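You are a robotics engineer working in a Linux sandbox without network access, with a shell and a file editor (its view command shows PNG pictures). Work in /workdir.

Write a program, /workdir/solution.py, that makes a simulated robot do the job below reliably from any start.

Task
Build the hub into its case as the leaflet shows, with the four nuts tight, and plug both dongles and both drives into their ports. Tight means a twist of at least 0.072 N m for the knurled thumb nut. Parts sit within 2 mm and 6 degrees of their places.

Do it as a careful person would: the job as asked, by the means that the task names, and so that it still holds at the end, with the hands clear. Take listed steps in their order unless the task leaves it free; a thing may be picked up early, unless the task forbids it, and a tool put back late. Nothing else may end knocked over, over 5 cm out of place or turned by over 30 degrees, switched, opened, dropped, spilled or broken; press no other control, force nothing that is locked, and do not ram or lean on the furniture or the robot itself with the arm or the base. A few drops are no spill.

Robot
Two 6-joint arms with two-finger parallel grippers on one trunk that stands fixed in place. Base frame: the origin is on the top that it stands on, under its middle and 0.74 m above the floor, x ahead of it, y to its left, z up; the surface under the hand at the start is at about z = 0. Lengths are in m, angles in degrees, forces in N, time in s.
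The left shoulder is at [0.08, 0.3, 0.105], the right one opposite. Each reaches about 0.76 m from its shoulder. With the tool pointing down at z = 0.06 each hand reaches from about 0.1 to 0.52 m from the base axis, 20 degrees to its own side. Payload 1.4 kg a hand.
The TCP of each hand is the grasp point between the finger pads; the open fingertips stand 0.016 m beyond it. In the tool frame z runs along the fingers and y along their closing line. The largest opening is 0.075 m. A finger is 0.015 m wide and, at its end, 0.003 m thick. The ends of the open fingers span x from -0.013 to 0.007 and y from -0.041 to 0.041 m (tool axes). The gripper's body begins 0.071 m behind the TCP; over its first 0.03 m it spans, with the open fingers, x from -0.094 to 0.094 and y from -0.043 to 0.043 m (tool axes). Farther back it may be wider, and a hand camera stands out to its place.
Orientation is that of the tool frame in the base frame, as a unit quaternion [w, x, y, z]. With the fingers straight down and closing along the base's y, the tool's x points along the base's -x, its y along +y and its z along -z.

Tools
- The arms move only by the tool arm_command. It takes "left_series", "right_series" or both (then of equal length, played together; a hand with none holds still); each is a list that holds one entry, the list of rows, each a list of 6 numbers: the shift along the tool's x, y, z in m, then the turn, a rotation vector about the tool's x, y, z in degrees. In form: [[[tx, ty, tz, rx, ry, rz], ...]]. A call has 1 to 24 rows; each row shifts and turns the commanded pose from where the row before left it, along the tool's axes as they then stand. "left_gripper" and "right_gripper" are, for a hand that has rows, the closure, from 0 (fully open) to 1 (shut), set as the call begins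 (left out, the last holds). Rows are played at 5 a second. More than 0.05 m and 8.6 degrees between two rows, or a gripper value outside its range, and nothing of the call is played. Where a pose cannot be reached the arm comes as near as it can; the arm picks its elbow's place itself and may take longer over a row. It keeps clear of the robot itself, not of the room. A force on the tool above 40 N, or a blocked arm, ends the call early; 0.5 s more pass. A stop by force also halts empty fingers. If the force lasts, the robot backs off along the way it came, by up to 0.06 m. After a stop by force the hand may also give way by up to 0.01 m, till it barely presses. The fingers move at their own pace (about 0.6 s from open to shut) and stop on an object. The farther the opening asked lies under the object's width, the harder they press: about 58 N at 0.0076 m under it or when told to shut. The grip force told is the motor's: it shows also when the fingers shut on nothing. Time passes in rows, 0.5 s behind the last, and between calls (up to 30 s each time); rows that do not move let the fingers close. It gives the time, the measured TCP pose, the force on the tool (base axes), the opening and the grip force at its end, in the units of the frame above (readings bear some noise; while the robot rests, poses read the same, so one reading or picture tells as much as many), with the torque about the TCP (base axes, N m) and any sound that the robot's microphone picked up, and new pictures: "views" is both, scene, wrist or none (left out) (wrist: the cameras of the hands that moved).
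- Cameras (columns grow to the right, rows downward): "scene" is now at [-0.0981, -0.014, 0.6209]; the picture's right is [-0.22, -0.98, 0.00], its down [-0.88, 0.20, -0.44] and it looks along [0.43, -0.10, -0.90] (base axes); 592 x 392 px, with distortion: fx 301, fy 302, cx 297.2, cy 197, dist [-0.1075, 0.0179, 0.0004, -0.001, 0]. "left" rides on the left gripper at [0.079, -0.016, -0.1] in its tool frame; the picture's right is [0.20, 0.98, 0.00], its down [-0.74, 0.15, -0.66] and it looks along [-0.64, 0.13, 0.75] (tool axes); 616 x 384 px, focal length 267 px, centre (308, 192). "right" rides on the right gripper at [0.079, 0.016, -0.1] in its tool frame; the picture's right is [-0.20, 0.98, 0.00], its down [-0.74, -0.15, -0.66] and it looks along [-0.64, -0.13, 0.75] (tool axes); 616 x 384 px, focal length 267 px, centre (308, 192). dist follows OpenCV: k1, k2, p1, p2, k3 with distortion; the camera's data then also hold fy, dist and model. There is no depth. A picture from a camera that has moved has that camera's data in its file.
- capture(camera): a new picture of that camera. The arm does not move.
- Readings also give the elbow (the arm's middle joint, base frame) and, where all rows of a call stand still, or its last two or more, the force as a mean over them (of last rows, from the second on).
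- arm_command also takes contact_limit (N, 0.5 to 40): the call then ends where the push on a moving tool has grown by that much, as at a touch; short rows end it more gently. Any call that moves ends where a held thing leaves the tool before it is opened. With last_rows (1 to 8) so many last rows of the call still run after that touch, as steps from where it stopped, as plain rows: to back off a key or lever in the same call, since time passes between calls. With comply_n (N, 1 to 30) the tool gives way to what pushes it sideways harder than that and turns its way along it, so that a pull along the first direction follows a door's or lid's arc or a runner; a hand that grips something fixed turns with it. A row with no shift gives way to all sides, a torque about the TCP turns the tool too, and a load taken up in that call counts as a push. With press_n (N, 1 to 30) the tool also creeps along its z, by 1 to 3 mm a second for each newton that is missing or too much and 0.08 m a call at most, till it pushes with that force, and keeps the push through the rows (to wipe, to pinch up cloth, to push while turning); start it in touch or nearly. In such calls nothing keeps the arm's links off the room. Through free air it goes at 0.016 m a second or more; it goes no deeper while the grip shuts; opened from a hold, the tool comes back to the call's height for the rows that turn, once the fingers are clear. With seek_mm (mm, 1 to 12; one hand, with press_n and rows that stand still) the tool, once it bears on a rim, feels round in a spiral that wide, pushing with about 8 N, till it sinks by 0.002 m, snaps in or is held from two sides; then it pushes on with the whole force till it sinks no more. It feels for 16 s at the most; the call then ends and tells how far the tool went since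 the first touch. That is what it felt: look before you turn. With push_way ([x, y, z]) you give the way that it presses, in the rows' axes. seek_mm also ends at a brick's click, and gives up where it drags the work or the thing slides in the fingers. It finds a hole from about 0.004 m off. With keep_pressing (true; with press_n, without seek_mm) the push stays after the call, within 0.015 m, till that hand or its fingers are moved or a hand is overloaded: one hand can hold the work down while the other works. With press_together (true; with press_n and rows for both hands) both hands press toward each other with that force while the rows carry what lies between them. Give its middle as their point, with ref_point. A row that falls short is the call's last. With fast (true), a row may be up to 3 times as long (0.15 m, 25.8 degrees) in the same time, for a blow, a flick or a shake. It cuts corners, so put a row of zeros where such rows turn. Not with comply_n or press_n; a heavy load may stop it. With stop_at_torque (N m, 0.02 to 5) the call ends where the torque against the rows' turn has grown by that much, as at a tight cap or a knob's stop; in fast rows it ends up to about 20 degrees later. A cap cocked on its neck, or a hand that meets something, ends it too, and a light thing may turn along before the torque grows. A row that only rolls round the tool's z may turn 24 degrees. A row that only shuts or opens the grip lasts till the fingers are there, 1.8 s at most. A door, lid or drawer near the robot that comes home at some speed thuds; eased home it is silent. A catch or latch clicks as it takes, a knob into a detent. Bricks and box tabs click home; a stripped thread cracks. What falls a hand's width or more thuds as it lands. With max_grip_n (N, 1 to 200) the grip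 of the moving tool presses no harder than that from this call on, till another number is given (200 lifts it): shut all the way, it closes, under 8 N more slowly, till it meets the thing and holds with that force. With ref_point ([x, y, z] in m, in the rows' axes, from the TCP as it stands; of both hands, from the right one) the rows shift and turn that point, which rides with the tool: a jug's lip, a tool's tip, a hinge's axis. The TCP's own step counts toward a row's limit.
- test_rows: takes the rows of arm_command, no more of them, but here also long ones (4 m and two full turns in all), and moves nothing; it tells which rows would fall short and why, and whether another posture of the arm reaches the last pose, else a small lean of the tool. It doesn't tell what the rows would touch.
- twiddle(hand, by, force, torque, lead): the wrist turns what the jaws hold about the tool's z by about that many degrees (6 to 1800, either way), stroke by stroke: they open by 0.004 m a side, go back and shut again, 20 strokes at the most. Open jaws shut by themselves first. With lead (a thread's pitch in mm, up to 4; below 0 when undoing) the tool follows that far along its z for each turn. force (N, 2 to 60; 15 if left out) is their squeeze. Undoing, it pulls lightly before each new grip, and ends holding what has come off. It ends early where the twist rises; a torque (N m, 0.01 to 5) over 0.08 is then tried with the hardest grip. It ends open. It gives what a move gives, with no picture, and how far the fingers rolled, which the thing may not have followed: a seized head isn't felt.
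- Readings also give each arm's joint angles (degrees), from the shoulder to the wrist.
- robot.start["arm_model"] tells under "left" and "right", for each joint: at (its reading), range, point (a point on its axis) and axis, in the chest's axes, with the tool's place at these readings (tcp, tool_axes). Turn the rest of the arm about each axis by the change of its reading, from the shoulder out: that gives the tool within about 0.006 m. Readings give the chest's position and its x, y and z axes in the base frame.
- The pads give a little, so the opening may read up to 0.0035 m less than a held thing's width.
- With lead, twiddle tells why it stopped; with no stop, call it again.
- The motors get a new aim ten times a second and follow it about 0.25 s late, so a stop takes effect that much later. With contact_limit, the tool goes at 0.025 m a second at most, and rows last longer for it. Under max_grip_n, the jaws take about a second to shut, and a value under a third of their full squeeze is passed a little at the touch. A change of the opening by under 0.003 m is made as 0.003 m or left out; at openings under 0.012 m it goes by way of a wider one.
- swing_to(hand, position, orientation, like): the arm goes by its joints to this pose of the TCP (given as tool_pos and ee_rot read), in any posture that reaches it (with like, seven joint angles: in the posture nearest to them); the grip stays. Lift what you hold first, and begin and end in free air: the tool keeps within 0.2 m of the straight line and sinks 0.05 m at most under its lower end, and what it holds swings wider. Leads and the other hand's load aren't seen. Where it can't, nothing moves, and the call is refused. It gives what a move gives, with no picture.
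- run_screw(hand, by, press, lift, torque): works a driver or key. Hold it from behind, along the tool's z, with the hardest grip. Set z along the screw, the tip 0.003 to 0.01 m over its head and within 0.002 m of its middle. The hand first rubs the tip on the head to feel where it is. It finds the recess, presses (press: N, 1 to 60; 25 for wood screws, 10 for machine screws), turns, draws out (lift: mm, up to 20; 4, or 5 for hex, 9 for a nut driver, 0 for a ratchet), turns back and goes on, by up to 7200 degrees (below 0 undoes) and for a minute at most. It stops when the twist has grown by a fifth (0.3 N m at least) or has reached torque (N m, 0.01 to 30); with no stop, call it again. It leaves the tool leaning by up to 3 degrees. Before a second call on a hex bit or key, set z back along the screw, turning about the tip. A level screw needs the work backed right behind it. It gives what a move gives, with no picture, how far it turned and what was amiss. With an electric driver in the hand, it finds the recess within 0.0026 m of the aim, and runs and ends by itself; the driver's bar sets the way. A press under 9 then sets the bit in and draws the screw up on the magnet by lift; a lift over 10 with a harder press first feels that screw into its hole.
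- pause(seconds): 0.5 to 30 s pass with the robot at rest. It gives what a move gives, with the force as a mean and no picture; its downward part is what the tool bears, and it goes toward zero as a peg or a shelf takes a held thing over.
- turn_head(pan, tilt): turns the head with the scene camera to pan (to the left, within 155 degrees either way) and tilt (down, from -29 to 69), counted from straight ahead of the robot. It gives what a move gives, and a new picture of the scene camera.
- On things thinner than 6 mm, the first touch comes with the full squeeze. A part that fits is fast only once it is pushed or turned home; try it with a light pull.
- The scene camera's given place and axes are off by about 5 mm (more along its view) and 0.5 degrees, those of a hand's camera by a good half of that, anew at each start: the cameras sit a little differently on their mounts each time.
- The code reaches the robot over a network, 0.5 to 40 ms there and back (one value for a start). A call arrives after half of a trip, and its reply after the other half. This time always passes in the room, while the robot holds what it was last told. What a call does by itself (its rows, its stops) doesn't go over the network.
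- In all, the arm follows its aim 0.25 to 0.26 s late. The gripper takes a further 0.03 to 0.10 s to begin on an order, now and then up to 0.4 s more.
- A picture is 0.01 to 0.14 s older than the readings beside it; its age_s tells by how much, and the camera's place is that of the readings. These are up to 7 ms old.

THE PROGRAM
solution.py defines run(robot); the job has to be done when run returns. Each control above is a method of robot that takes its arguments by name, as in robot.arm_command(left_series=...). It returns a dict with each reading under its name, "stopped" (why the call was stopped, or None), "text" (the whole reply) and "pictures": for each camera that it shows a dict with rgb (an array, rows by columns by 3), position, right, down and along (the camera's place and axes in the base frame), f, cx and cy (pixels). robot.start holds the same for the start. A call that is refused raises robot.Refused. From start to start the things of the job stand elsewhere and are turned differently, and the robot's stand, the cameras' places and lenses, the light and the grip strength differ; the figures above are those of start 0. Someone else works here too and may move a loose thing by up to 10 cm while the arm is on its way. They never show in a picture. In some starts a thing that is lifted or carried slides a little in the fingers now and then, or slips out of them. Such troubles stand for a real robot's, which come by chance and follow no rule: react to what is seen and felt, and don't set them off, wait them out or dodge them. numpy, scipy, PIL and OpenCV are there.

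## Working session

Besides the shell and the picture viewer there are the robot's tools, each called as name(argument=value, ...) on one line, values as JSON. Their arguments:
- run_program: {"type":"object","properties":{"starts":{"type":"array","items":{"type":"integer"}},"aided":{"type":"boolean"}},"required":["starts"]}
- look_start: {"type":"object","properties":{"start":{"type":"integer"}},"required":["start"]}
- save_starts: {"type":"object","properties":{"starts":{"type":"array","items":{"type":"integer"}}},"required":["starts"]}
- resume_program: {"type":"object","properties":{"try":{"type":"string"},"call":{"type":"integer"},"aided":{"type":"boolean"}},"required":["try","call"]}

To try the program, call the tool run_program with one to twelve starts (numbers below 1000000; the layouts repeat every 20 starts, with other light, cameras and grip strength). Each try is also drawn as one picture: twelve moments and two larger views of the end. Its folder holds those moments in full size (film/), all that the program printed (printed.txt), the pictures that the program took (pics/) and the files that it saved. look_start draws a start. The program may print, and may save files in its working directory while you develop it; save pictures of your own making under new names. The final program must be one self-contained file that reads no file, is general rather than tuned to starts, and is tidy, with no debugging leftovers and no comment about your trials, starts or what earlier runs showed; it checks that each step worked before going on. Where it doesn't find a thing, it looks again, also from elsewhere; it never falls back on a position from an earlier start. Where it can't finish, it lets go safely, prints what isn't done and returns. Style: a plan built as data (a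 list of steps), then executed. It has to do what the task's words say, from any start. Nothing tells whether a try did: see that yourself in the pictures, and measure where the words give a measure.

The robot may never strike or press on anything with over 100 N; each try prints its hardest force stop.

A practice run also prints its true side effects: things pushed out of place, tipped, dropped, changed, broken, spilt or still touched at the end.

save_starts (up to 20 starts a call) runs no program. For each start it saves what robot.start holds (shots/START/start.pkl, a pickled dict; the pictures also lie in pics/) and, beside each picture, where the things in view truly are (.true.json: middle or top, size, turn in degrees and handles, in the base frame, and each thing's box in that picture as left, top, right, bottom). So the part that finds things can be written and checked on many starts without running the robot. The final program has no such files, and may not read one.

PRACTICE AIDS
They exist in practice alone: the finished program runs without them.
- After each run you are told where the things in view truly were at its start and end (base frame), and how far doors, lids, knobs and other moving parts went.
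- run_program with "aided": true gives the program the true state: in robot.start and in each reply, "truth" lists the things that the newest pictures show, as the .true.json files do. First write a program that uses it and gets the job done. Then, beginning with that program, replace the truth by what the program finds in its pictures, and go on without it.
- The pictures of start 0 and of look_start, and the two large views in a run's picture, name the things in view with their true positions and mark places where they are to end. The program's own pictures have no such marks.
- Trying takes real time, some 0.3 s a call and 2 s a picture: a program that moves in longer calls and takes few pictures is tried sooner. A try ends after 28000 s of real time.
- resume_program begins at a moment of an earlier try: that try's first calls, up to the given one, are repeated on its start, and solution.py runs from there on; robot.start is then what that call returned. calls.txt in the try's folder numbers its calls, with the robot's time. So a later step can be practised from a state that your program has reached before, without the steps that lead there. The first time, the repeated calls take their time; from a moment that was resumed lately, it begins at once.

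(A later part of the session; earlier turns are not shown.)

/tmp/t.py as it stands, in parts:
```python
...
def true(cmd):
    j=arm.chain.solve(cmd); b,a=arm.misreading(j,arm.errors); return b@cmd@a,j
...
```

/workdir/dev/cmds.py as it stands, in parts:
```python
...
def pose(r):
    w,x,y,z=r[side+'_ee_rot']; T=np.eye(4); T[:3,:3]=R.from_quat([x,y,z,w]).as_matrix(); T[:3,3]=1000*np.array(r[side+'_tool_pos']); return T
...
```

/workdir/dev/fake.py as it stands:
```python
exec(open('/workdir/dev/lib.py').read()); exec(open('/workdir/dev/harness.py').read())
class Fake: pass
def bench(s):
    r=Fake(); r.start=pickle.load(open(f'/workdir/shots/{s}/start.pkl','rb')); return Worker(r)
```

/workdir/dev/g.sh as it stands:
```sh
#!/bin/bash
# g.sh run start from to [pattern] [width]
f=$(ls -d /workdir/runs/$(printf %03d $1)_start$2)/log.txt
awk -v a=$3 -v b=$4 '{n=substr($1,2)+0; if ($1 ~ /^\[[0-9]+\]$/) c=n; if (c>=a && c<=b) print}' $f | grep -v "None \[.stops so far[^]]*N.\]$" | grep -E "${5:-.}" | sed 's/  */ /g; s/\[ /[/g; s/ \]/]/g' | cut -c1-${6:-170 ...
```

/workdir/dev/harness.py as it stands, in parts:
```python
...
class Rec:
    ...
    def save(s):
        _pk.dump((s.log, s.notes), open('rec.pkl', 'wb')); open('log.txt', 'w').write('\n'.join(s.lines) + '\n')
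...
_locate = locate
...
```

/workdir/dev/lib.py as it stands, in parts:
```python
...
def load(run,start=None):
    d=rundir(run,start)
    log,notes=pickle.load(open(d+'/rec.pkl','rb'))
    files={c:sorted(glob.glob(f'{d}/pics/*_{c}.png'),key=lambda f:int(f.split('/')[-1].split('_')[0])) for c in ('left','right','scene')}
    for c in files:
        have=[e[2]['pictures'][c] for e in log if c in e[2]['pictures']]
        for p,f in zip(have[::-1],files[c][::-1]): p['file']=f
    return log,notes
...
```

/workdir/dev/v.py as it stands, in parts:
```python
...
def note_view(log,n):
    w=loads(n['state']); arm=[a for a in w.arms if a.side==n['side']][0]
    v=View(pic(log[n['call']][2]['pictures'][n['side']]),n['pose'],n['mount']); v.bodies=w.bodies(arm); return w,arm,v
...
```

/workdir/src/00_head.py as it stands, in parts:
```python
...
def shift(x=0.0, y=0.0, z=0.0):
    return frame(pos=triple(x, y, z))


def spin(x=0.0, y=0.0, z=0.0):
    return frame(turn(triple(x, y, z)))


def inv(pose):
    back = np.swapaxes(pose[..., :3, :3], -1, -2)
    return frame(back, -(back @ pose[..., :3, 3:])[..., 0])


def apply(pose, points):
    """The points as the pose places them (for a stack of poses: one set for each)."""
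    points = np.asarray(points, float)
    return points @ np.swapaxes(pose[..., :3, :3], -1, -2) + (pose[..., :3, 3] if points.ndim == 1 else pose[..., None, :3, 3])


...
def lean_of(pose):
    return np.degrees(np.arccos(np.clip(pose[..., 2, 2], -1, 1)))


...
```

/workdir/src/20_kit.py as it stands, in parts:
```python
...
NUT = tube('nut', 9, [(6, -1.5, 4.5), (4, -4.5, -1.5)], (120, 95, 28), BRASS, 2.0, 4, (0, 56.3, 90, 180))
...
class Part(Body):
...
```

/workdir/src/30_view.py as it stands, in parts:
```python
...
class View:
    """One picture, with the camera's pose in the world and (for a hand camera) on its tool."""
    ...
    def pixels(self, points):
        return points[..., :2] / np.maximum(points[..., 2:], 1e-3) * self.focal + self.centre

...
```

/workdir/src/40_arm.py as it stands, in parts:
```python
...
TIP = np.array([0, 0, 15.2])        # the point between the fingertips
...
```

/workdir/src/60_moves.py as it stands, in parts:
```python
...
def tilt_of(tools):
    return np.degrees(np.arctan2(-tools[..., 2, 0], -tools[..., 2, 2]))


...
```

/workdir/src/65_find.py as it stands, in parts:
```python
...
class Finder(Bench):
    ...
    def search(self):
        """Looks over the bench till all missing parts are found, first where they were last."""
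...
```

View /tmp/s.png

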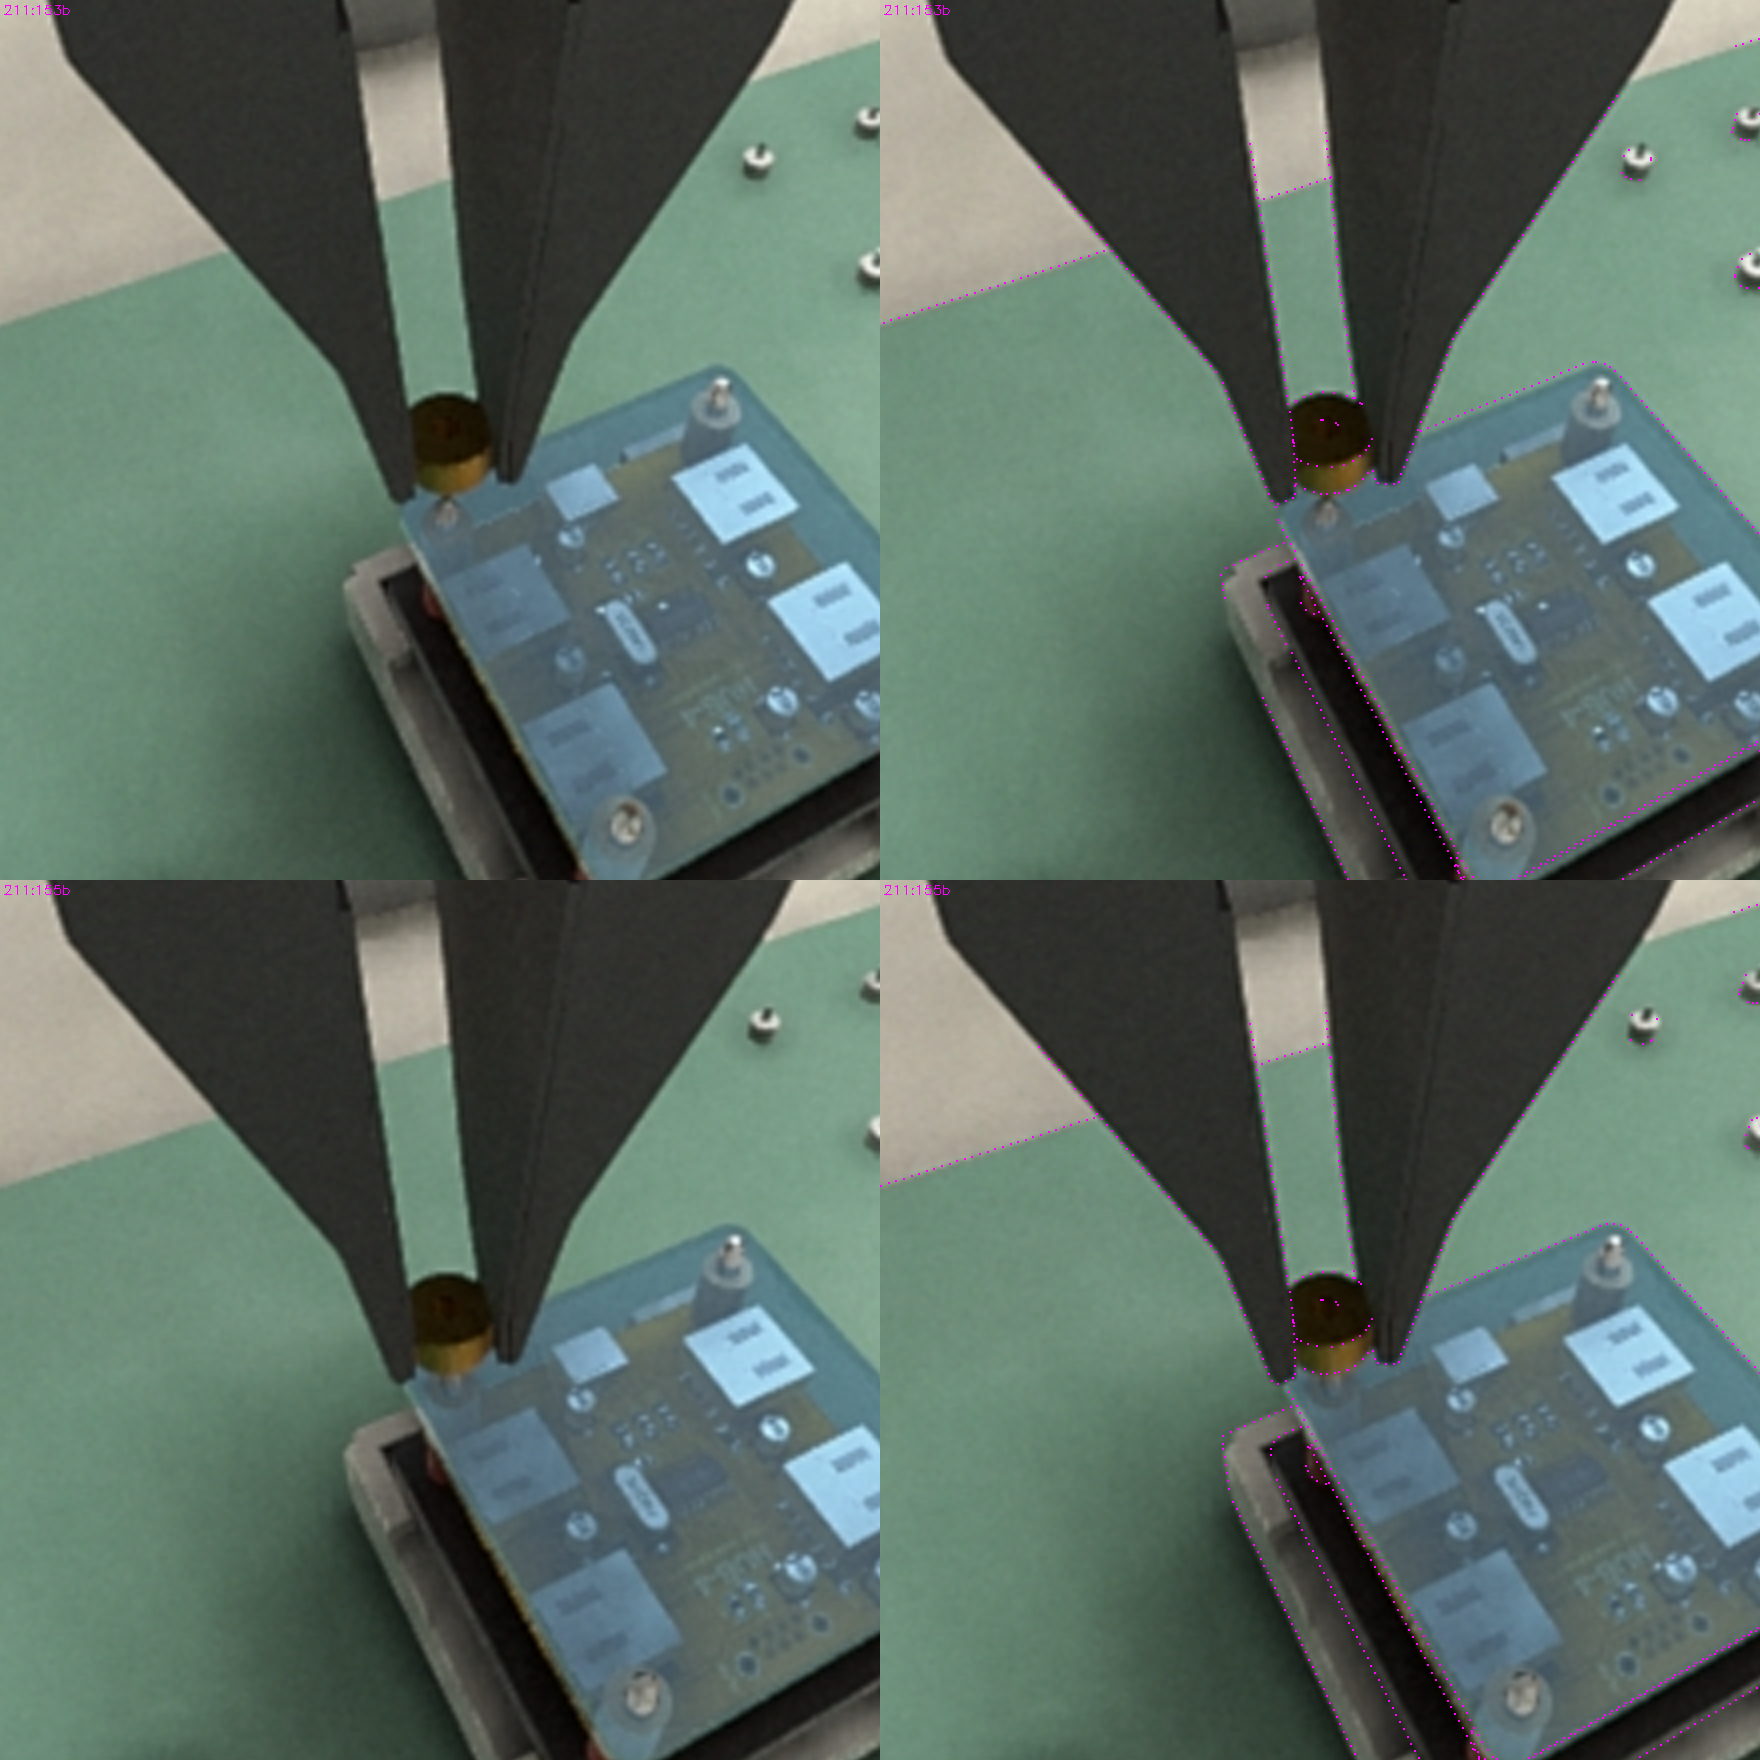

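```bash
cd /workdir; ls runs/042_start201/pics | grep -E '^0(7[0-9])' ; python - <<'E'
from PIL import Image
import glob
f=sorted(glob.glob('/workdir/runs/042_start201/film/*'))
p=sorted(glob.glob('/workdir/runs/042_start201/pics/07*_right.png'))
W=Image.new('RGB',(1280,784))
W.paste(Image.open(p[1]).rotate(180),(0,0)); W.paste(Image.open(p[2]).rotate(180),(640,0)); W.paste(Image.open(f[0]),(0,384)); W.paste(Image.open(f[3]),(640,384)); W.save('/tmp/s.png')
E
```

```text
072_right.json
072_right.png
076_right.json
076_right.png
078_right.json
078_right.png
```

View /tmp/s.png

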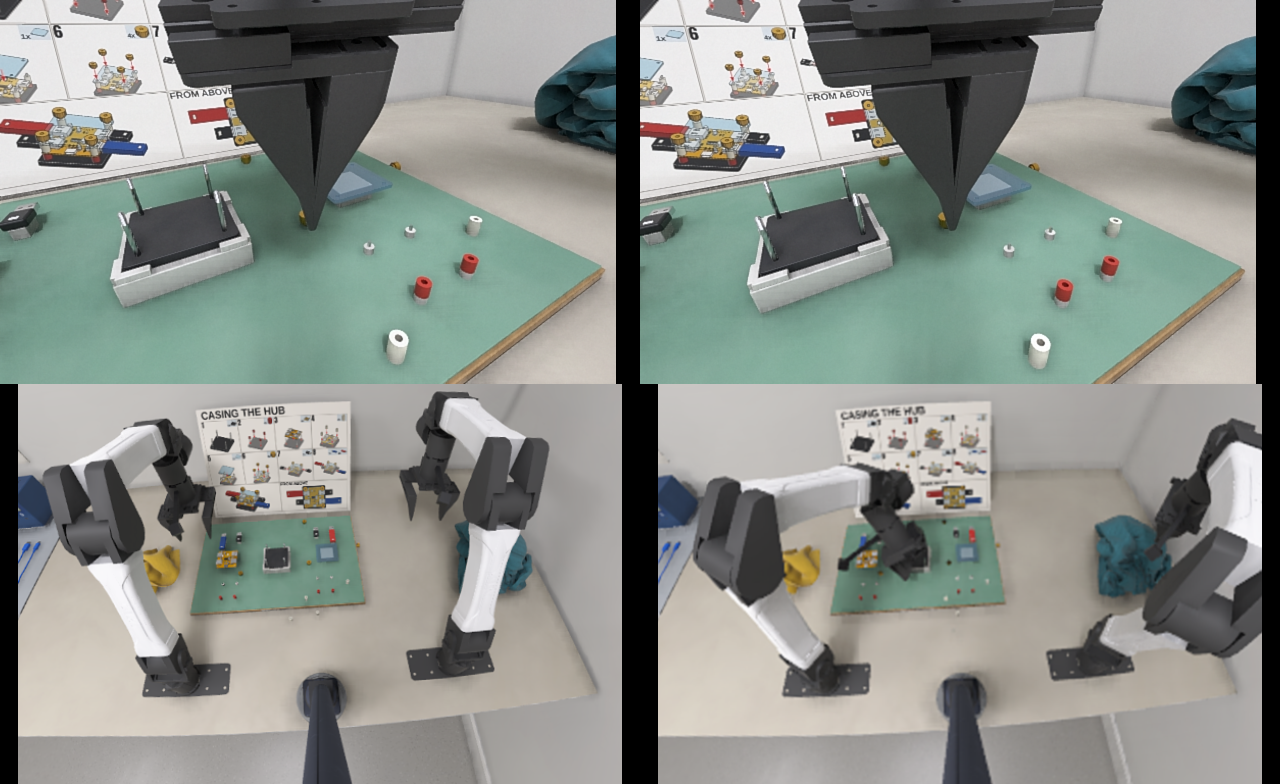

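```bash
cd /workdir; cat > /tmp/a.py <<'E'
exec(open('/workdir/dev/fake.py').read())
import pickle,json,glob
from PIL import Image
log,notes=pickle.load(open('/workdir/runs/042_start201/rec.pkl','rb'))
pics=sorted(glob.glob('/workdir/runs/042_start201/pics/*.png'))
print(open('/workdir/dev/v.py').read()[:1500])
E
python /tmp/a.py; python - <<'E'
import json,glob
for s in range(20):
    for f in glob.glob(f'/workdir/shots/{s}/pics/*scene.true.json'):
        t=json.load(open(f)); t=t if isinstance(t,list) else t.get('things',t)
        b=[x for x in t if 'board' in x['name']][0]; l=[x for x in t if 'leaflet' in x['name']]
        if l: print(s,[round(1000*(p-q)) for p,q in zip(l[0]['centre'],b['centre'])],l[0]['size'],l[0]['yaw'],end=' | ')
E
```

```text
"""v.py half scale cols run:start:note[n],note.. ...   zoomed overlays round the fingertips (n: no overlay; b: both)"""
exec(open('/workdir/dev/fake.py').read())
def note_view(log,n):
    w=loads(n['state']); arm=[a for a in w.arms if a.side==n['side']][0]
    v=View(pic(log[n['call']][2]['pictures'][n['side']]),n['pose'],n['mount']); v.bodies=w.bodies(arm); return w,arm,v
if __name__=='__main__':
    half,scale,cols=int(sys.argv[1]),float(sys.argv[2]),int(sys.argv[3]); ims=[]; labels=[]
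    for arg in sys.argv[4:]:
        r,s,ns=arg.split(':'); log,notes=load(int(r),int(s))
        for a in ns.split(','):
            n=notes[int(a.rstrip('nb'))]; w,arm,v=note_view(log,n)
            for B in [None] if a.endswith('n') else [None,v.bodies] if a.endswith('b') else [v.bodies]:
                ims.append(zoom(v,apply(v.pose@inv(v.mount),TIP+(-8,0,6)),half,scale,B) if half else overlay(v,B,scale=scale)); labels.append(f'{s}:{a}')
    sheet(ims,cols,'/tmp/s.png',labels=labels)

0 [272, 2, 118] [0.42, 0.193, 0.265] -91.0 | 1 [274, -13, 118] [0.42, 0.193, 0.265] -91.0 | 2 [276, 23, 118] [0.42, 0.193, 0.265] -90.0 | 3 [269, 19, 118] [0.42, 0.193, 0.265] -89.0 | 4 [264, 23, 118] [0.42, 0.193, 0.265] -89.0 | 5 [270, 2, 118] [0.42, 0.193, 0.265] -91.0 | 6 [279, -10, 118] [0.42, 0.193, 0.265] -90.0 | 7 [272, -16, 118] [0.42, 0.193, 0.265] -89.0 | 8 [268, 11, 118] [0.42, 0.193, 0.265] -91.0 | 9 [273, 21, 118] [0.42, 0.193, 0.265] -89.0 | 10 [271, -4, 118] [0.42, 0.193, 0.265] -89.0 | 11 [265, -6, 118] [0.42, 0.193, 0.265] -91.0 | 12 [272, 24, 118] [0.42, 0.193, 0.265] -91.0 | 13 [267, 23, 118] [0.42, 0.193, 0.265] -90.0 | 14 [274, -101, 118] [0.42, 0.193, 0.265] -91.0 | 15 [271, 15, 118] [0.42, 0.193, 0.265] -92.0 | 16 [265, 0, 118] [0.42, 0.193, 0.265] -90.0 | 17 [272, 55, 118] [0.42, 0.193, 0.265] -89.0 | 18 [271, -35, 118] [0.42, 0.193, 0.265] -90.0 | 19 [265, 0, 118] [0.42, 0.193, 0.265] -90.0 | 
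```

```bash
cd /workdir; cat > /tmp/a.py <<'E'
exec(open('/workdir/dev/fake.py').read())
import pickle
from PIL import Image, ImageDraw
ims=[]
for s in (11,12):
    st=pickle.load(open(f'/workdir/shots/{s}/start.pkl','rb'))
    import json,glob
    t=json.load(open(glob.glob(f'/workdir/shots/{s}/pics/*scene.true.json')[0])); t=t if isinstance(t,list) else t.get('things',t)
    l=[x for x in t if 'leaflet' in x['name']][0]; c=1000*np.array(l['centre']); print(l)
    v=View(st['pictures']['scene']); im=Image.fromarray(np.uint8(v.rgb)).resize((v.size[0]*2,v.size[1]*2)); d=ImageDraw.Draw(im)
    for dx,col in ((193,'red'),(135,'blue'),(100,'lime')):
        for b in (-1,1):
            P=apply(shift(c[0],c[1])@spin(z=l['yaw']+90),[(-96.5,210*b,0),(-96.5+dx,210*b,265)])
            px=2*v.pixels(apply(inv(v.pose),P))+1; d.line([tuple(p) for p in px],fill=col)
    ims.append(im.crop((0,0,1184,400)))
W=Image.new('RGB',(1184,800)); W.paste(ims[0],(0,0)); W.paste(ims[1],(0,400)); W.save('/tmp/s.png')
E
python /tmp/a.py
```

```text
{'name': 'hub case leaflet', 'centre': [0.536, -0.061, 0.133], 'size': [0.42, 0.193, 0.265], 'yaw': -91.0, 'tilt': 0, 'foot_top_z': [0.0, 0.265], 'box': [171, 39, 359, 182]}
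{'name': 'hub case leaflet', 'centre': [0.543, 0.069, 0.133], 'size': [0.42, 0.193, 0.265], 'yaw': -91.0, 'tilt': 0, 'foot_top_z': [0.0, 0.265], 'box': [222, -18, 422, 99]}
```

View /tmp/s.png

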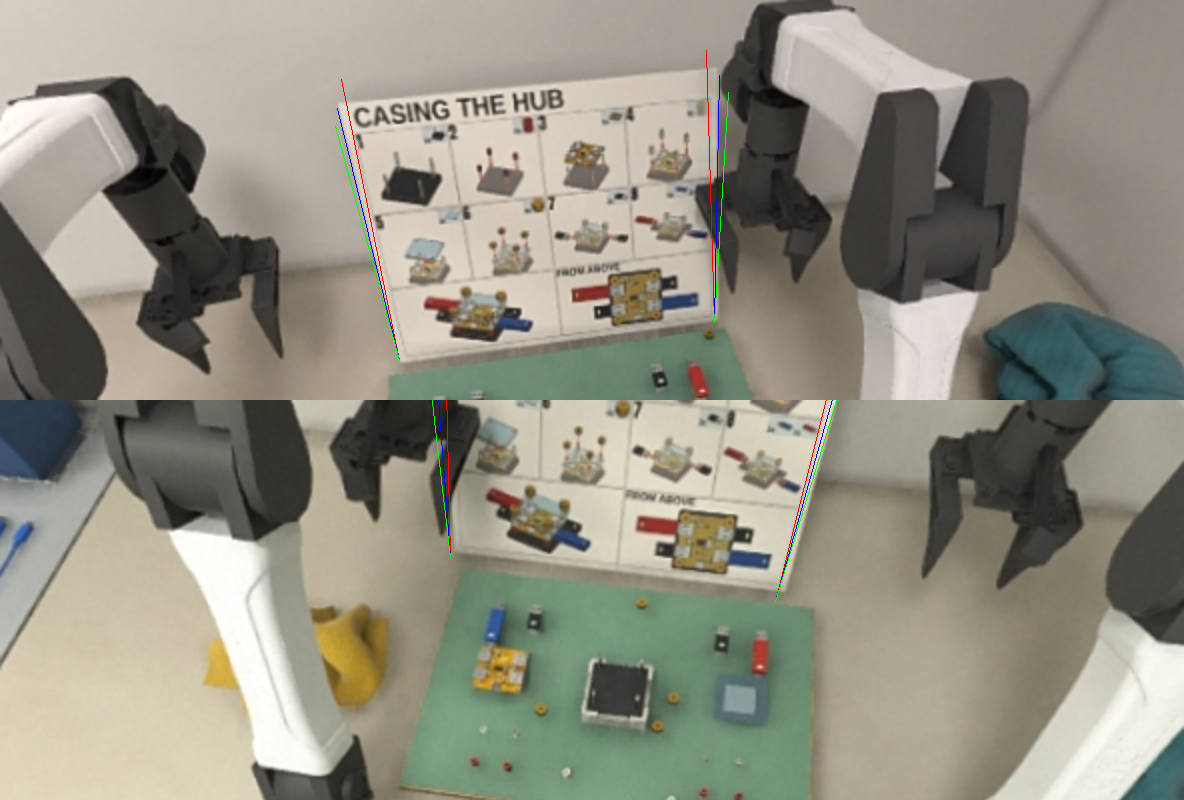

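```bash
cd /workdir; dev/g.sh 42 201 0 130 'identify nut' ; dev/g.sh 42 201 950 1030 'pick|locate|load|RETRY|TROUBLE' 200; cat dev/track.py | head -20
```

```text
[72] identify nut [34.32 -228.17 4.55] 0.76 90.0 [34.87 -224.45 6.] -4.39
[77] identify nut [128.95 -77.14 14.75] 0.69 180.0 [121.96 -85.07 14.75] 0.0
[97] identify nut [13.47 281.16 4.55] 0.55
[105] identify nut [-42. 97.22 14.75] 1.02 0.0 [-42.92 97.21 14.75] 0.0
[120] identify nut [23.23 286.42 4.55] 0.55
[130] identify nut [-21.73 -83.61 14.75] 1.13 0.0 [-22.89 -85.22 14.75] 0.0
[952] locate nut note 230 share 0.81 n 49 [13.12 -23.71 60.64] [-0.13 0. 0.04 0. 0. 0.]
[952] pick nut left [121.96 -85.07 14.75] lean 180.0 yaw,tilt [90. -38.] -> [-125. -75. 17.65] [-30. 38.] merit -28.63
[955] locate nut note 232 share 0.81 n 33 [126.47 -78.01 14.75] [4.51 -7.06 -0. 0. 0. 0.]
[962] load note 234 share 0.41 n 34 [-2.45 0.03 12.77] [-0.03 0.62 -0.02 0.05 0. 0.]
[966] load note 236 share 0.86 n 32 [-2.39 0.07 12.7] [-0.03 -0. -0.09 0. 0. 0.]
[970] pick nut right [-124.66 -76.15 16.2] lean 90.0 yaw,tilt [-29.89 -38.] -> [-125. -75. 18.5] [60. 38.] merit -7.83
[976] locate nut note 238 share 0.5 n 25 [-125.7 -73.8 16.2] [1.52 0. -2.07 0. -0.2 -0.]
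[981] TROUBLE in pick : the hand does not get down to the nut
[981] RETRY the hand does not get down to the nut
[983] pick nut right [-125.7 -73.8 16.2] lean 90.0 yaw,tilt [149.92 38.] -> [-125. -75. 17.66] [150. -38.] merit -10.82
[987] locate nut note 240 share 0.69 n 71 [-127.14 -73.51 16.2] [-0.47 0. -1.4 -0. 0.49 0.]
[995] load note 242 share 0.27 n 48 [1.18 -0. 12.62] [0. 0. 0. 0. 0. 0.]
[998] load note 244 share 0.42 n 50 [1.3 0.09 12.81] [-0.09 -0.22 -0.02 0.1 0. 0.]
[1003] pick nut left [-124.32 -74.38 14.75] lean 0.0 yaw,tilt [-90. 0.] -> [13.4 23.4 60.6] [75.54 0.] merit -4.75
[1008] locate nut note 246 share 0.67 n 49 [-125.41 -72.17 14.75] [1.34 2.06 0. 0. 0. 0.]
[1014] load note 248 share 0.38 n 49 [1.28 -0.05 12.09] [-0.02 0.04 -0. -0.03 0.06 -0.]
[1019] load note 250 share 0.35 n 48 [1.27 -0.09 12.11] [-0.03 0.03 -0.02 -0. 0. 0.]
[1025] load note 252 share 0.35 n 46 [1.24 -0.12 12.1] [-0.04 0.01 0. 0.01 -0.01 -0.]
[1025] load note 253 share 0.39 n 46 [0.65 -0.12 12.94] [-0.52 -0.29 0.01 -0. 0. -0.]
[1027] load note 255 share 0.58 n 45 [0.6 -0.15 12.85] [-0.06 -0. 0.09 5.5 -9.33 -0.]
"""track.py run start regex x y from to: true pose of the thing nearest to x,y whenever it changes"""
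import sys,pickle,re,numpy as np
run,start,pat,x,y,a,b=sys.argv[1:8]
log,notes=pickle.load(open('/workdir/runs/%03d_start%s/rec.pkl'%(int(run),start),'rb'))
B=next(t['centre'] for n,k,r in log for t in r.get('truth') or [] if 'board' in t['name']); last=None; out=[]
for i in range(int(a),min(int(b),len(log))):
    T=log[i][2].get('truth') or []
    P=lambda t:np.round(1000*(np.array(t['centre'])-np.array(B)*(1,1,0))).astype(int)
    L=[t for t in T if re.search(pat,t['name']) and 'centre' in t and np.linalg.norm(P(t)[:2]-(float(x),float(y)))<25]
    bd=[P(t) for t in T if 'board' in t['name']]
    if L:
        s=f"{P(L[0])} t{L[0].get('tilt')} y{L[0].get('yaw'):.0f}"+(f" B{bd[0]}" if bd and np.abs(bd[0][:2]).max()>0 else '')
        if s!=last: out.append(f'{i}: {s}'); last=s
print(' | '.join(out).replace('  ',' '))
```

```bash
cd /workdir; python dev/track.py 42 201 nut 126 -78 0 965; python dev/v.py 45 4 4 42:201:232b,234b,236b,240b,246b,248b
```

```text
10: [127 -78 15] t0 y92 | 143: [127 -78 15] t0 y91 | 149: [127 -78 14] t0 y91 | 150: [127 -78 15] t0 y91 | 183: [127 -78 14] t0 y91 | 185: [127 -78 15] t0 y91 | 209: [127 -78 15] t0 y92 | 289: [127 -78 14] t0 y92 | 291: [127 -78 15] t0 y92 | 297: [127 -78 14] t0 y92 | 299: [127 -78 15] t0 y92 | 308: [127 -78 14] t0 y92 | 310: [127 -78 15] t0 y92 | 386: [127 -78 14] t0 y92 | 388: [127 -78 15] t0 y92 | 394: [127 -78 14] t0 y92 | 396: [127 -78 15] t0 y92 | 413: [127 -78 14] t0 y92 | 415: [127 -78 15] t0 y92 | 424: [127 -78 14] t0 y92 | 426: [127 -78 15] t0 y92 | 444: [127 -78 14] t0 y92 | 447: [127 -78 15] t0 y92 | 464: [127 -78 14] t0 y92 | 466: [127 -78 15] t0 y92 | 600: [127 -78 15] t0 y91 | 613: [127 -78 14] t0 y91 | 615: [127 -78 15] t0 y91 | 794: [127 -78 14] t0 y91 | 796: [127 -78 15] t0 y91 | 800: [127 -78 14]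 t0 y91 | 802: [127 -78 15] t0 y91 | 960: [126 -78 16] t0 y91 | 961: [127 -78 15] t0 y92 | 963: [124 -78 24] t1 y92
```

View /tmp/s.png

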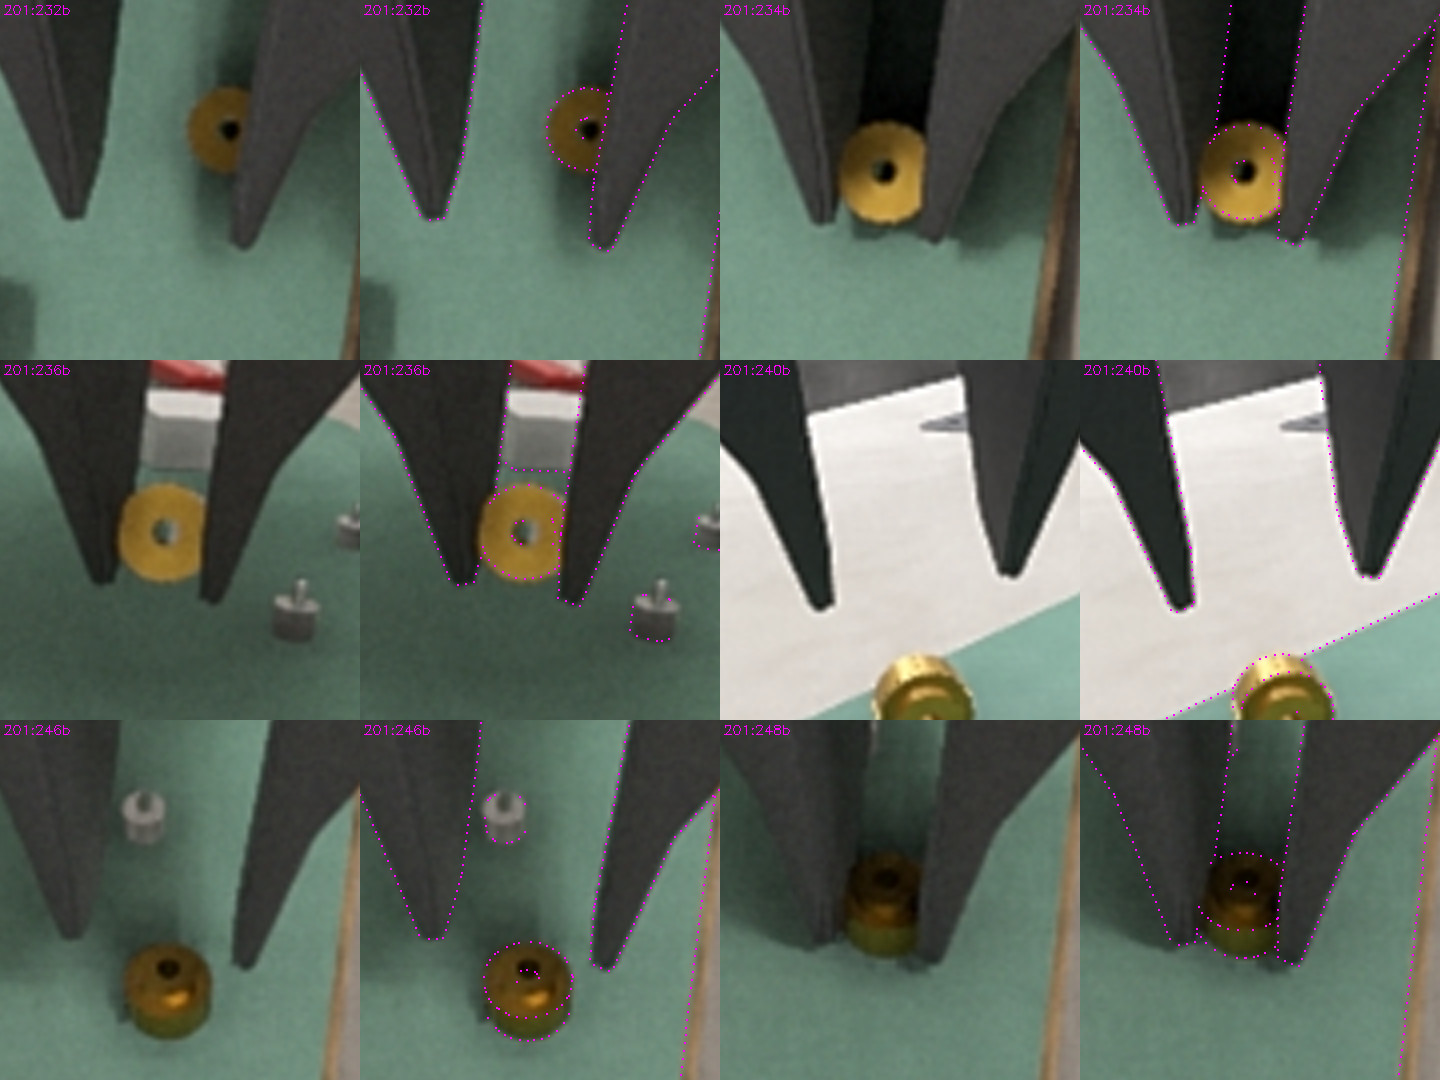

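```bash
cd /workdir; cat > /tmp/a.py <<'E'
exec(open('/workdir/dev/v.py').read().split("if __name__")[0])
import re,glob
out=[]
for d in sorted(glob.glob('/workdir/runs/04[12]_start*')):
    r,s=int(d.split('/')[-1][:3]),int(d.split('start')[1])
    L=open(d+'/log.txt').read().split('\n'); want=[]; prev=''
    for l in L:
        if '  pick nut' in l: prev=l
        m=re.search(r'locate nut note (\d+)',l)
        if m and prev: want.append(int(m.group(1))); prev=''
    if not want: continue
    try: log,notes=load(r,s)
    except Exception as e: print(d,e); continue
    for k in want:
        try: w,arm,v=note_view(log,notes[k])
        except Exception as e: continue
        tip=apply(v.pose@inv(v.mount),TIP)
        p=min([p for p in w.loose if p.kind is NUT],key=lambda p:np.linalg.norm(p.pose[:3,3]-tip))
        v.bodies=[b for b in v.bodies if b is not p]
        a=_locate(v,Part(NUT,p.pose),(3,3,0,0,0,9),[NUT.dim]); b=_locate(v,Part(NUT,p.pose@spin(x=180)),(3,3,0,0,0,9),[NUT.dim])
        out.append(f'{s}:{k} L{lean_of(p.pose):.0f} t{tilt_of(v.pose@inv(v.mount)):.0f} {a.share:.2f}/{b.share:.2f}')
print(' | '.join(out))
E
OMP_NUM_THREADS=1 python /tmp/a.py
```

```text
53:139 L0 t-0 0.94/0.81 | 53:160 L0 t-0 0.94/0.61 | 53:169 L0 t-0 0.87/0.60 | 53:195 L0 t0 0.91/0.74 | 53:215 L90 t-30 0.62/0.32 | 53:217 L90 t30 0.81/0.77 | 53:223 L0 t0 0.89/0.70 | 61:131 L0 t0 0.91/0.70 | 61:152 L0 t0 0.94/0.81 | 61:160 L0 t-0 0.95/0.78 | 61:179 L0 t-5 0.84/0.60 | 61:181 L0 t-5 0.92/0.65 | 61:202 L90 t0 0.76/0.51 | 61:204 L90 t29 0.91/0.86 | 61:210 L90 t38 0.82/0.80 | 61:216 L0 t0 0.90/0.58 | 62:180 L0 t0 0.81/0.70 | 62:201 L0 t0 0.77/0.70 | 62:302 L0 t1 0.94/0.80 | 62:342 L0 t-0 0.92/0.76 | 62:365 L0 t1 0.87/0.70 | 63:150 L0 t0 0.91/0.84 | 63:171 L0 t1 0.87/0.77 | 63:180 L0 t0 0.83/0.77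 | 63:198 L0 t0 0.89/0.62 | 63:218 L90 t15 0.88/0.76 | 63:245 L90 t-38 0.57/0.35 | 63:251 L0 t1 0.89/0.70 | 63:275 L90 t2 0.64/0.61 | 63:281 L90 t-38 0.65/0.50 | 63:287 L0 t1 0.00/0.00 | 63:296 L0 t0 0.88/0.80 | 63:337 L0 t-0 0.87/0.60 | 63:371 L90 t-30 0.67/0.43 | 63:377 L0 t2 0.83/0.78 | 63:418 L0 t0 0.92/0.82 | 63:459 L0 t5 0.91/0.80 | 64:149 L0 t1 0.94/0.82 | 64:161 L0 t0 0.88/0.63 | 64:182 L0 t0 0.94/0.73 | 64:200 L0 t-0 0.90/0.67 | 64:221 L0 t0 0.88/0.63 | 65:138 L0 t0 0.94/0.65 | 65:146 L0 t0 0.94/0.61 | 65:172 L0 t1 0.92/0.60 | 65:191 L0 t0 0.81/0.61 | 65:212 L180 t38 0.80/0.57 | 65:218 L90 t-37 0.83/0.48 | 65:224 L0 t1 0.88/0.62 | 66:165 L0 t-0 0.94/0.58 | 66:185 L0 t-0 0.89/0.68 | 66:204 L0 t0 0.91/0.58 | 66:225 L0 t-5 0.89/0.55 | 66:236 L90 t10 0.92/0.68 | 66:242 L90 t-37 0.73/0.58 | 66:248 L0 t1 0.93/0.55 | 67:147 L0 t0 0.94/0.62 | 67:191 L0 t0 0.84/0.69 | 67:260 L0 t-0 0.83/0.76 | 67:341 L0 t-1 0.94/0.65 | 67:410 L0 t1 0.00/0.01 | 67:443 L0 t1 0.76/0.81 | 68:160 L0 t-0 0.92/0.67 | 68:180 L0 t-0 0.93/0.67 | 68:199 L0 t-0 0.87/0.67 | 68:220 L0 t10 0.78/0.69 | 68:228 L0 t0 0.91/0.60 | 69:148 L0 t1 0.93/0.62 | 69:169 L0 t0 0.91/0.78 | 69:188 L56 t2 0.74/0.46 | 69:194 L0 t1 0.92/0.65 | 69:214 L180 t38 0.70/0.42 | 69:220 L90 t-38 0.58/0.42 | 69:226 L0 t1 0.89/0.64 | 71:133 L0 t0 0.90/0.83 | 71:169 L0 t0 0.92/0.63 | 71:188 L0 t-0 0.83/0.75 | 71:209 L0 t0 0.82/0.67 | 72:149 L0 t0 0.88/0.81 | 72:170 L0 t0 0.76/0.83 | 72:189 L0 t1 0.78/0.80 | 72:210 L0 t0 0.00/0.02 | 72:217 L0 t0 0.89/0.82 | 200:131 L0 t0 0.94/0.60 | 200:150 L0 t0 0.93/0.69 | 200:169 L0 t-0 0.89/0.54 | 200:187 L0 t0 0.00/0.00 | 201:161 L0 t0 0.87/0.75 | 201:180 L0 t0 0.84/0.77 | 201:199 L90 t0 0.73/0.47 | 201:205 L90 t-38 0.87/0.40 | 201:207 L90 t39 0.73/0.69 | 201:213 L0 t0 0.92/0.76 | 201:232 L180 t-38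 0.86/0.83 | 201:238 L90 t-38 0.50/0.88 | 201:240 L90 t39 0.67/0.78 | 201:246 L0 t0 0.67/0.85 | 201:278 L90 t38 0.81/0.74 | 201:284 L0 t0 0.88/0.73 | 202:143 L0 t0 0.89/0.64 | 202:162 L0 t0 0.93/0.81 | 202:181 L0 t-0 0.89/0.55 | 202:200 L0 t0 0.94/0.69 | 203:159 L0 t0 0.02/0.00 | 203:165 L0 t0 0.89/0.79 | 203:184 L0 t0 0.88/0.76 | 203:203 L0 t-0 0.85/0.64 | 203:222 L90 t15 0.84/0.80 | 203:232 L90 t-38 0.71/0.29 | 203:234 L90 t38 0.78/0.74 | 203:240 L0 t0 0.88/0.73 | 204:136 L0 t1 0.94/0.81 | 204:155 L0 t1 0.91/0.76 | 204:174 L0 t-1 0.86/0.77 | 204:193 L0 t-0 0.84/0.70 | 204:195 L0 t0 0.94/0.84 | 205:150 L0 t0 0.92/0.71 | 205:169 L0 t0 0.83/0.58 | 205:188 L0 t0 0.92/0.75 | 205:207 L180 t38 0.72/0.47 | 205:213 L90 t-38 0.64/0.34 | 205:219 L0 t0 0.94/0.61 | 206:143 L0 t1 0.94/0.60 | 206:161 L0 t-0 0.88/0.73 | 206:180 L0 t-0 0.88/0.58 | 206:199 L0 t-5 0.92/0.61 | 207:128 L0 t0 0.91/0.65 | 207:147 L0 t-0 0.88/0.63 | 207:166 L0 t1 0.00/0.00 | 207:185 L0 t-0 0.00/0.00 | 208:127 L0 t0 0.93/0.77 | 208:145 L0 t0 0.92/0.76 | 208:163 L0 t0 0.93/0.69 | 208:181 L0 t10 0.82/0.68 | 208:187 L0 t0 0.92/0.58 | 209:187 L0 t0 0.81/0.83 | 209:206 L0 t-0 0.85/0.81 | 209:225 L90 t9 0.37/0.27 | 209:234 L56 t10 0.72/0.72 | 209:236 L56 t2 0.66/0.35 | 209:242 L0 t0 0.65/0.67 | 209:261 L180 t38 0.72/0.46 | 209:267 L90 t-38 0.50/0.40 | 209:273 L0 t0 0.00/0.00 | 209:279 L0 t0 0.58/0.49 | 210:157 L0 t0 0.90/0.80 | 210:176 L0 t0 0.85/0.63 | 210:195 L0 t1 0.88/0.75 | 210:214 L0 t-0 0.88/0.71 | 211:149 L0 t0 0.93/0.74 | 211:190 L0 t-2 0.92/0.78 | 211:259 L0 t1 0.84/0.62 | 211:328 L0 t3 0.17/0.18 | 211:367 L0 t0 0.88/0.65
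```

```bash
cd /workdir; cat dev/x_hook.py dev/x_fault.py dev/ed.py; dev/g.sh 42 204 0 2000 'pick (red|blue) drive|pick dongle|RETRY' 160 | head -8; dev/g.sh 42 210 0 2000 'pick (red|blue) drive|pick dongle|RETRY' 160 | head -8
```

```text
def dev_run(robot):
    w = Worker(robot)
    dice = np.random.default_rng(int(abs(w.arms[0].base[0, 3]) * 1e4))
    for arm in w.arms: w.get_bearings(arm)
    B = np.array(next(t['centre'] for t in robot.start['truth'] if 'board' in t['name'])) * (1, 1, 0)
    def truth(peg):
        for e in REC.log[::-1]:
            c = [t for t in e[2].get('truth') or [] if 'short spacer' in t['name'] and np.linalg.norm(1000 * (t['centre'] - B) - peg) < 25]
            if c: return 1000 * (c[0]['centre'] - B) - peg, c[0]['yaw'], c[0].get('tilt')
    def offset(arm, peg):
        v = w.look(arm, strained=True); return apply(inv(v.pose @ inv(arm.mount)), peg)
    for part in [p for p in w.loose if p.kind is SHORT]:
        peg = part.pose[:3, 3].copy(); arm = w.arms[int(peg[1] < 0)]; first = True
        for trial in range(9):
            d, yaw0, tilt = truth(peg)
            if tilt > 8 or np.linalg.norm(d) > 1.8: say('RES gone', d, tilt); break
            rel = dice.choice([0, 45]); side = dice.choice([-1, 1]); off = dice.choice([0, 0.9, 1.4]); lean = dice.choice([10., 15., 20.])
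            tools = grasps(part, rel + 90 * np.arange(4), np.full(4, lean))
            centre = tools[Planner(w, part).rate(arm, tools, 7.5).argmax()]
            if first: w.travel(arm, shift(z=14) @ centre, width=15.5); first = False
            else: arm.follow([shift(z=14) @ arm.pose, shift(z=14) @ centre])
            w.look(arm)
            goal = centre @ shift(y=-side * off)
            arm.settle(shift(z=9) @ goal, within=1.5); arm.settle(goal, within=0.8)
            arm.grip(2.5); arm.follow([shift(z=-3) @ goal] * 2, pace=2); after = offset(arm, peg); d, yaw1, tilt = truth(peg)
            hooked = abs(after[1]) > 1.2 and np.linalg.norm(d[:2]) > 0.5
            say('RES close rel', rel, 'yaw0', yaw0, 'after', after[1], 'w', arm.width, arm.squeeze, 'd', d, 'HOOKED' if hooked else '')
            if hooked or trial == 8:
                w.loose.remove(part); part.hold(inv(goal) @ part.pose); arm.load = part; n = len(REC.log)
                try:
                    w.pull_off(arm, centre); say('RES pulled', len(REC.log) - n, arm.miss(centre), arm.force)
                    arm.follow(arm.eased(shift(z=[7, 16]) @ centre), pace=4)
                    w.check_load(arm, w.look(arm)); say('RES   up', arm.miss(centre), arm.force, truth(peg), part.pose[:3, 3])
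                    spot = shift(25 * (peg[0] > -100) + 25, 0.45 * np.sign(peg[1]) * (abs(peg[1]) - 105), 0)
                    arm.follow([shift(z=25) @ centre, shift(-20, 0, 25) @ centre, shift(-20, 0, -4) @ centre]); w.let_go(arm)
                except Trouble as e: say('RES FAILED', e, truth(peg))
                break
            arm.grip(15.5); w.look(arm)
        w.rise(arm)
import sys as _sys
_F = dict(dice=None, steps=(), armed=False, nuts=0)
_carry = Worker.carry_out
def carry_out(self, skill, kind, seat):
    index = [k for k, s in enumerate(PLAN) if s[2] is seat][0]
    if _F['dice'] is None:
        _F['dice'] = d = np.random.default_rng(int(abs(self.arms[0].base[0, 3]) * 1e4))
        _F['steps'] = [d.choice([0, 1, 2, 3, 4, 4, 5, 6, 7, 8, 9, 9]), d.choice([10, 11, 12, 13, 14, 15]), d.choice([14, 15, 16, 17, 16, 17])]
    _F['armed'] = index in _F['steps']
    _carry(self, skill, kind, seat)
Worker.carry_out = carry_out
_follow = Arm.follow
def follow(self, poses, pace=25.0, width=None):
    if _F['armed'] and self.load and _sys._getframe(1).f_code.co_name == 'fly' and len(poses) > 3:
        _F['armed'] = False
        far = np.linalg.norm(apply(poses, TIP)[:, :2] - CASE[:2, 3], axis=1) > 70
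        k = _F['dice'].integers(max(np.minimum.accumulate(far).sum(), 1))
        _follow(self, poses[:k + 1], pace, width)
        say('INJECT', self.load.kind.name, (self.pose @ self.load.pose)[:3, 3])
        self.robot.arm_command(**{f'{self.side}_series': [[[0.0] * 6]], f'{self.side}_gripper': max(0, 1 - (self.width + 8) / OPEN)})
        try: self.grip(self.asked_width)
        finally: self.restart()
        say('INJECT NOT NOTICED'); poses = poses[k:]
    _follow(self, poses, pace, width)
Arm.follow = follow
def _nut_yaw(self, move):
    self.look(move.arm); t = REC.log[-1][2]['truth']
    B = np.array(next(x['centre'] for x in REC.start['truth'] if 'board' in x['name'])) * (1, 1, 0)
    n = min((x for x in t if 'nut' in x['name']), key=lambda x: np.linalg.norm(1000 * (x['centre'] - B) - move.goal[:3, 3]))
    return n['yaw'], n['centre'][2]
_stroke = Worker.stroke
def stroke(self, move, height, hold):
    arm = move.arm; tight = _stroke(self, move, height, hold)
    _F['nuts'] += tight
    if tight and _F['nuts'] % 2 and REC.start.get('truth'):
        poses = self.seat_of(move, height) @ spin(z=STROKE) @ hold
        last = np.linalg.norm(poses[:, :3, 0] - arm.pose[:3, 0], axis=1).argmin()
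        arm.follow(shift(z=1) @ poses[last::-1]); before = _nut_yaw(self, move)
        arm.settle(poses[0], within=1.2); arm.grip(move.width - 9); more = []
        for last in range(4, max(sweep(arm, poses) - 1, 5), 4):
            arm.follow(poses[last - 3:last + 1]); more.append(arm.twisting - np.median(self.twists))
        force = arm.squeeze; self.let_go(arm); arm.follow(shift(z=1) @ poses[last::-1])
        say('PROBE', len(self.twists), 'yaw', before, _nut_yaw(self, move), 'grip', force, np.array(more))
    return tight
Worker.stroke = stroke
_find_base = Bench.find_base
def find_base(self):
    start = self.robot.start
    if int(start['left_tool_pos'][0] * 1e4) % 3: return _find_base(self)
    usual = _find_base(self)
    self.robot.start = dict(start, pictures=dict(start['pictures'], scene=dict(start['pictures']['scene'], rgb=start['pictures']['scene']['rgb'][::-1, :, ::-1].copy())))
    try: base = _find_base(self)
    finally: self.robot.start = start
    say('TURNED HEAD', twist_of(inv(usual) @ base)); return base
Bench.find_base = find_base
def sub(p, *pairs):
    s=open(p).read()
    for a,b in pairs:
        assert a in s, (p,a)
        s=s.replace(a,b)
    open(p,'w').write(s)
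def cut(p,a,b,new):
    s=open(p).read(); i=s.index(a); j=s.index(b,i) if b else len(s); open(p,'w').write(s[:i]+new+s[j:])
[849] RETRY the hand does not get down to the nut
[1005] pick dongle left [70. 110. 22.5] lean 0.0 yaw,tilt [-0. 38.] -> [-21.85 41.5 43.95] [-90. 38.] merit -6.45
[1039] pick dongle right [70. -110. 22.5] lean 0.0 yaw,tilt [-0. 34.] -> [1.85 -41.5 43.95] [90. 34.] merit -8.47
[1086] pick red drive left [46. -155. 22.5] lean 0.0 yaw,tilt [-0. 30.] -> [1.85 65.5 43.95] [-90. 30.] merit -6.36
[1101] RETRY the red drive sits badly in the jaws
[1104] RETRY the left arm did not get through
[1108] RETRY the red drive is not to be found
[1110] RETRY the red drive is not to be found
[1081] pick dongle left [70. 110. 22.5] lean 0.0 yaw,tilt [-0. 38.] -> [-21.85 41.5 43.95] [-90. 38.] merit -7.03
[1141] pick dongle right [70. -110. 22.5] lean 0.0 yaw,tilt [-0. 34.] -> [1.85 -41.5 43.95] [90. 34.] merit -7.3
[1189] pick red drive right [46. -155. 22.5] lean 0.0 yaw,tilt [-0. 10.] -> [-100. 0. 14.83] [-30. 10.] merit -5.6
[1210] pick red drive left [-100.38 1.17 13.7] lean 0.0 yaw,tilt [-30.19 25.] -> [1.85 65.5 43.95] [-90. 25.] merit -3.25
[1248] pick blue drive right [46. 155. 22.5] lean 0.0 yaw,tilt [-0. 38.] -> [-21.85 -65.5 43.95] [90. 38.] merit -7.18
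[1263] RETRY the blue drive sits badly in the jaws
[1266] RETRY no hand can move the blue drive
[1269] RETRY no hand can move the blue drive
```

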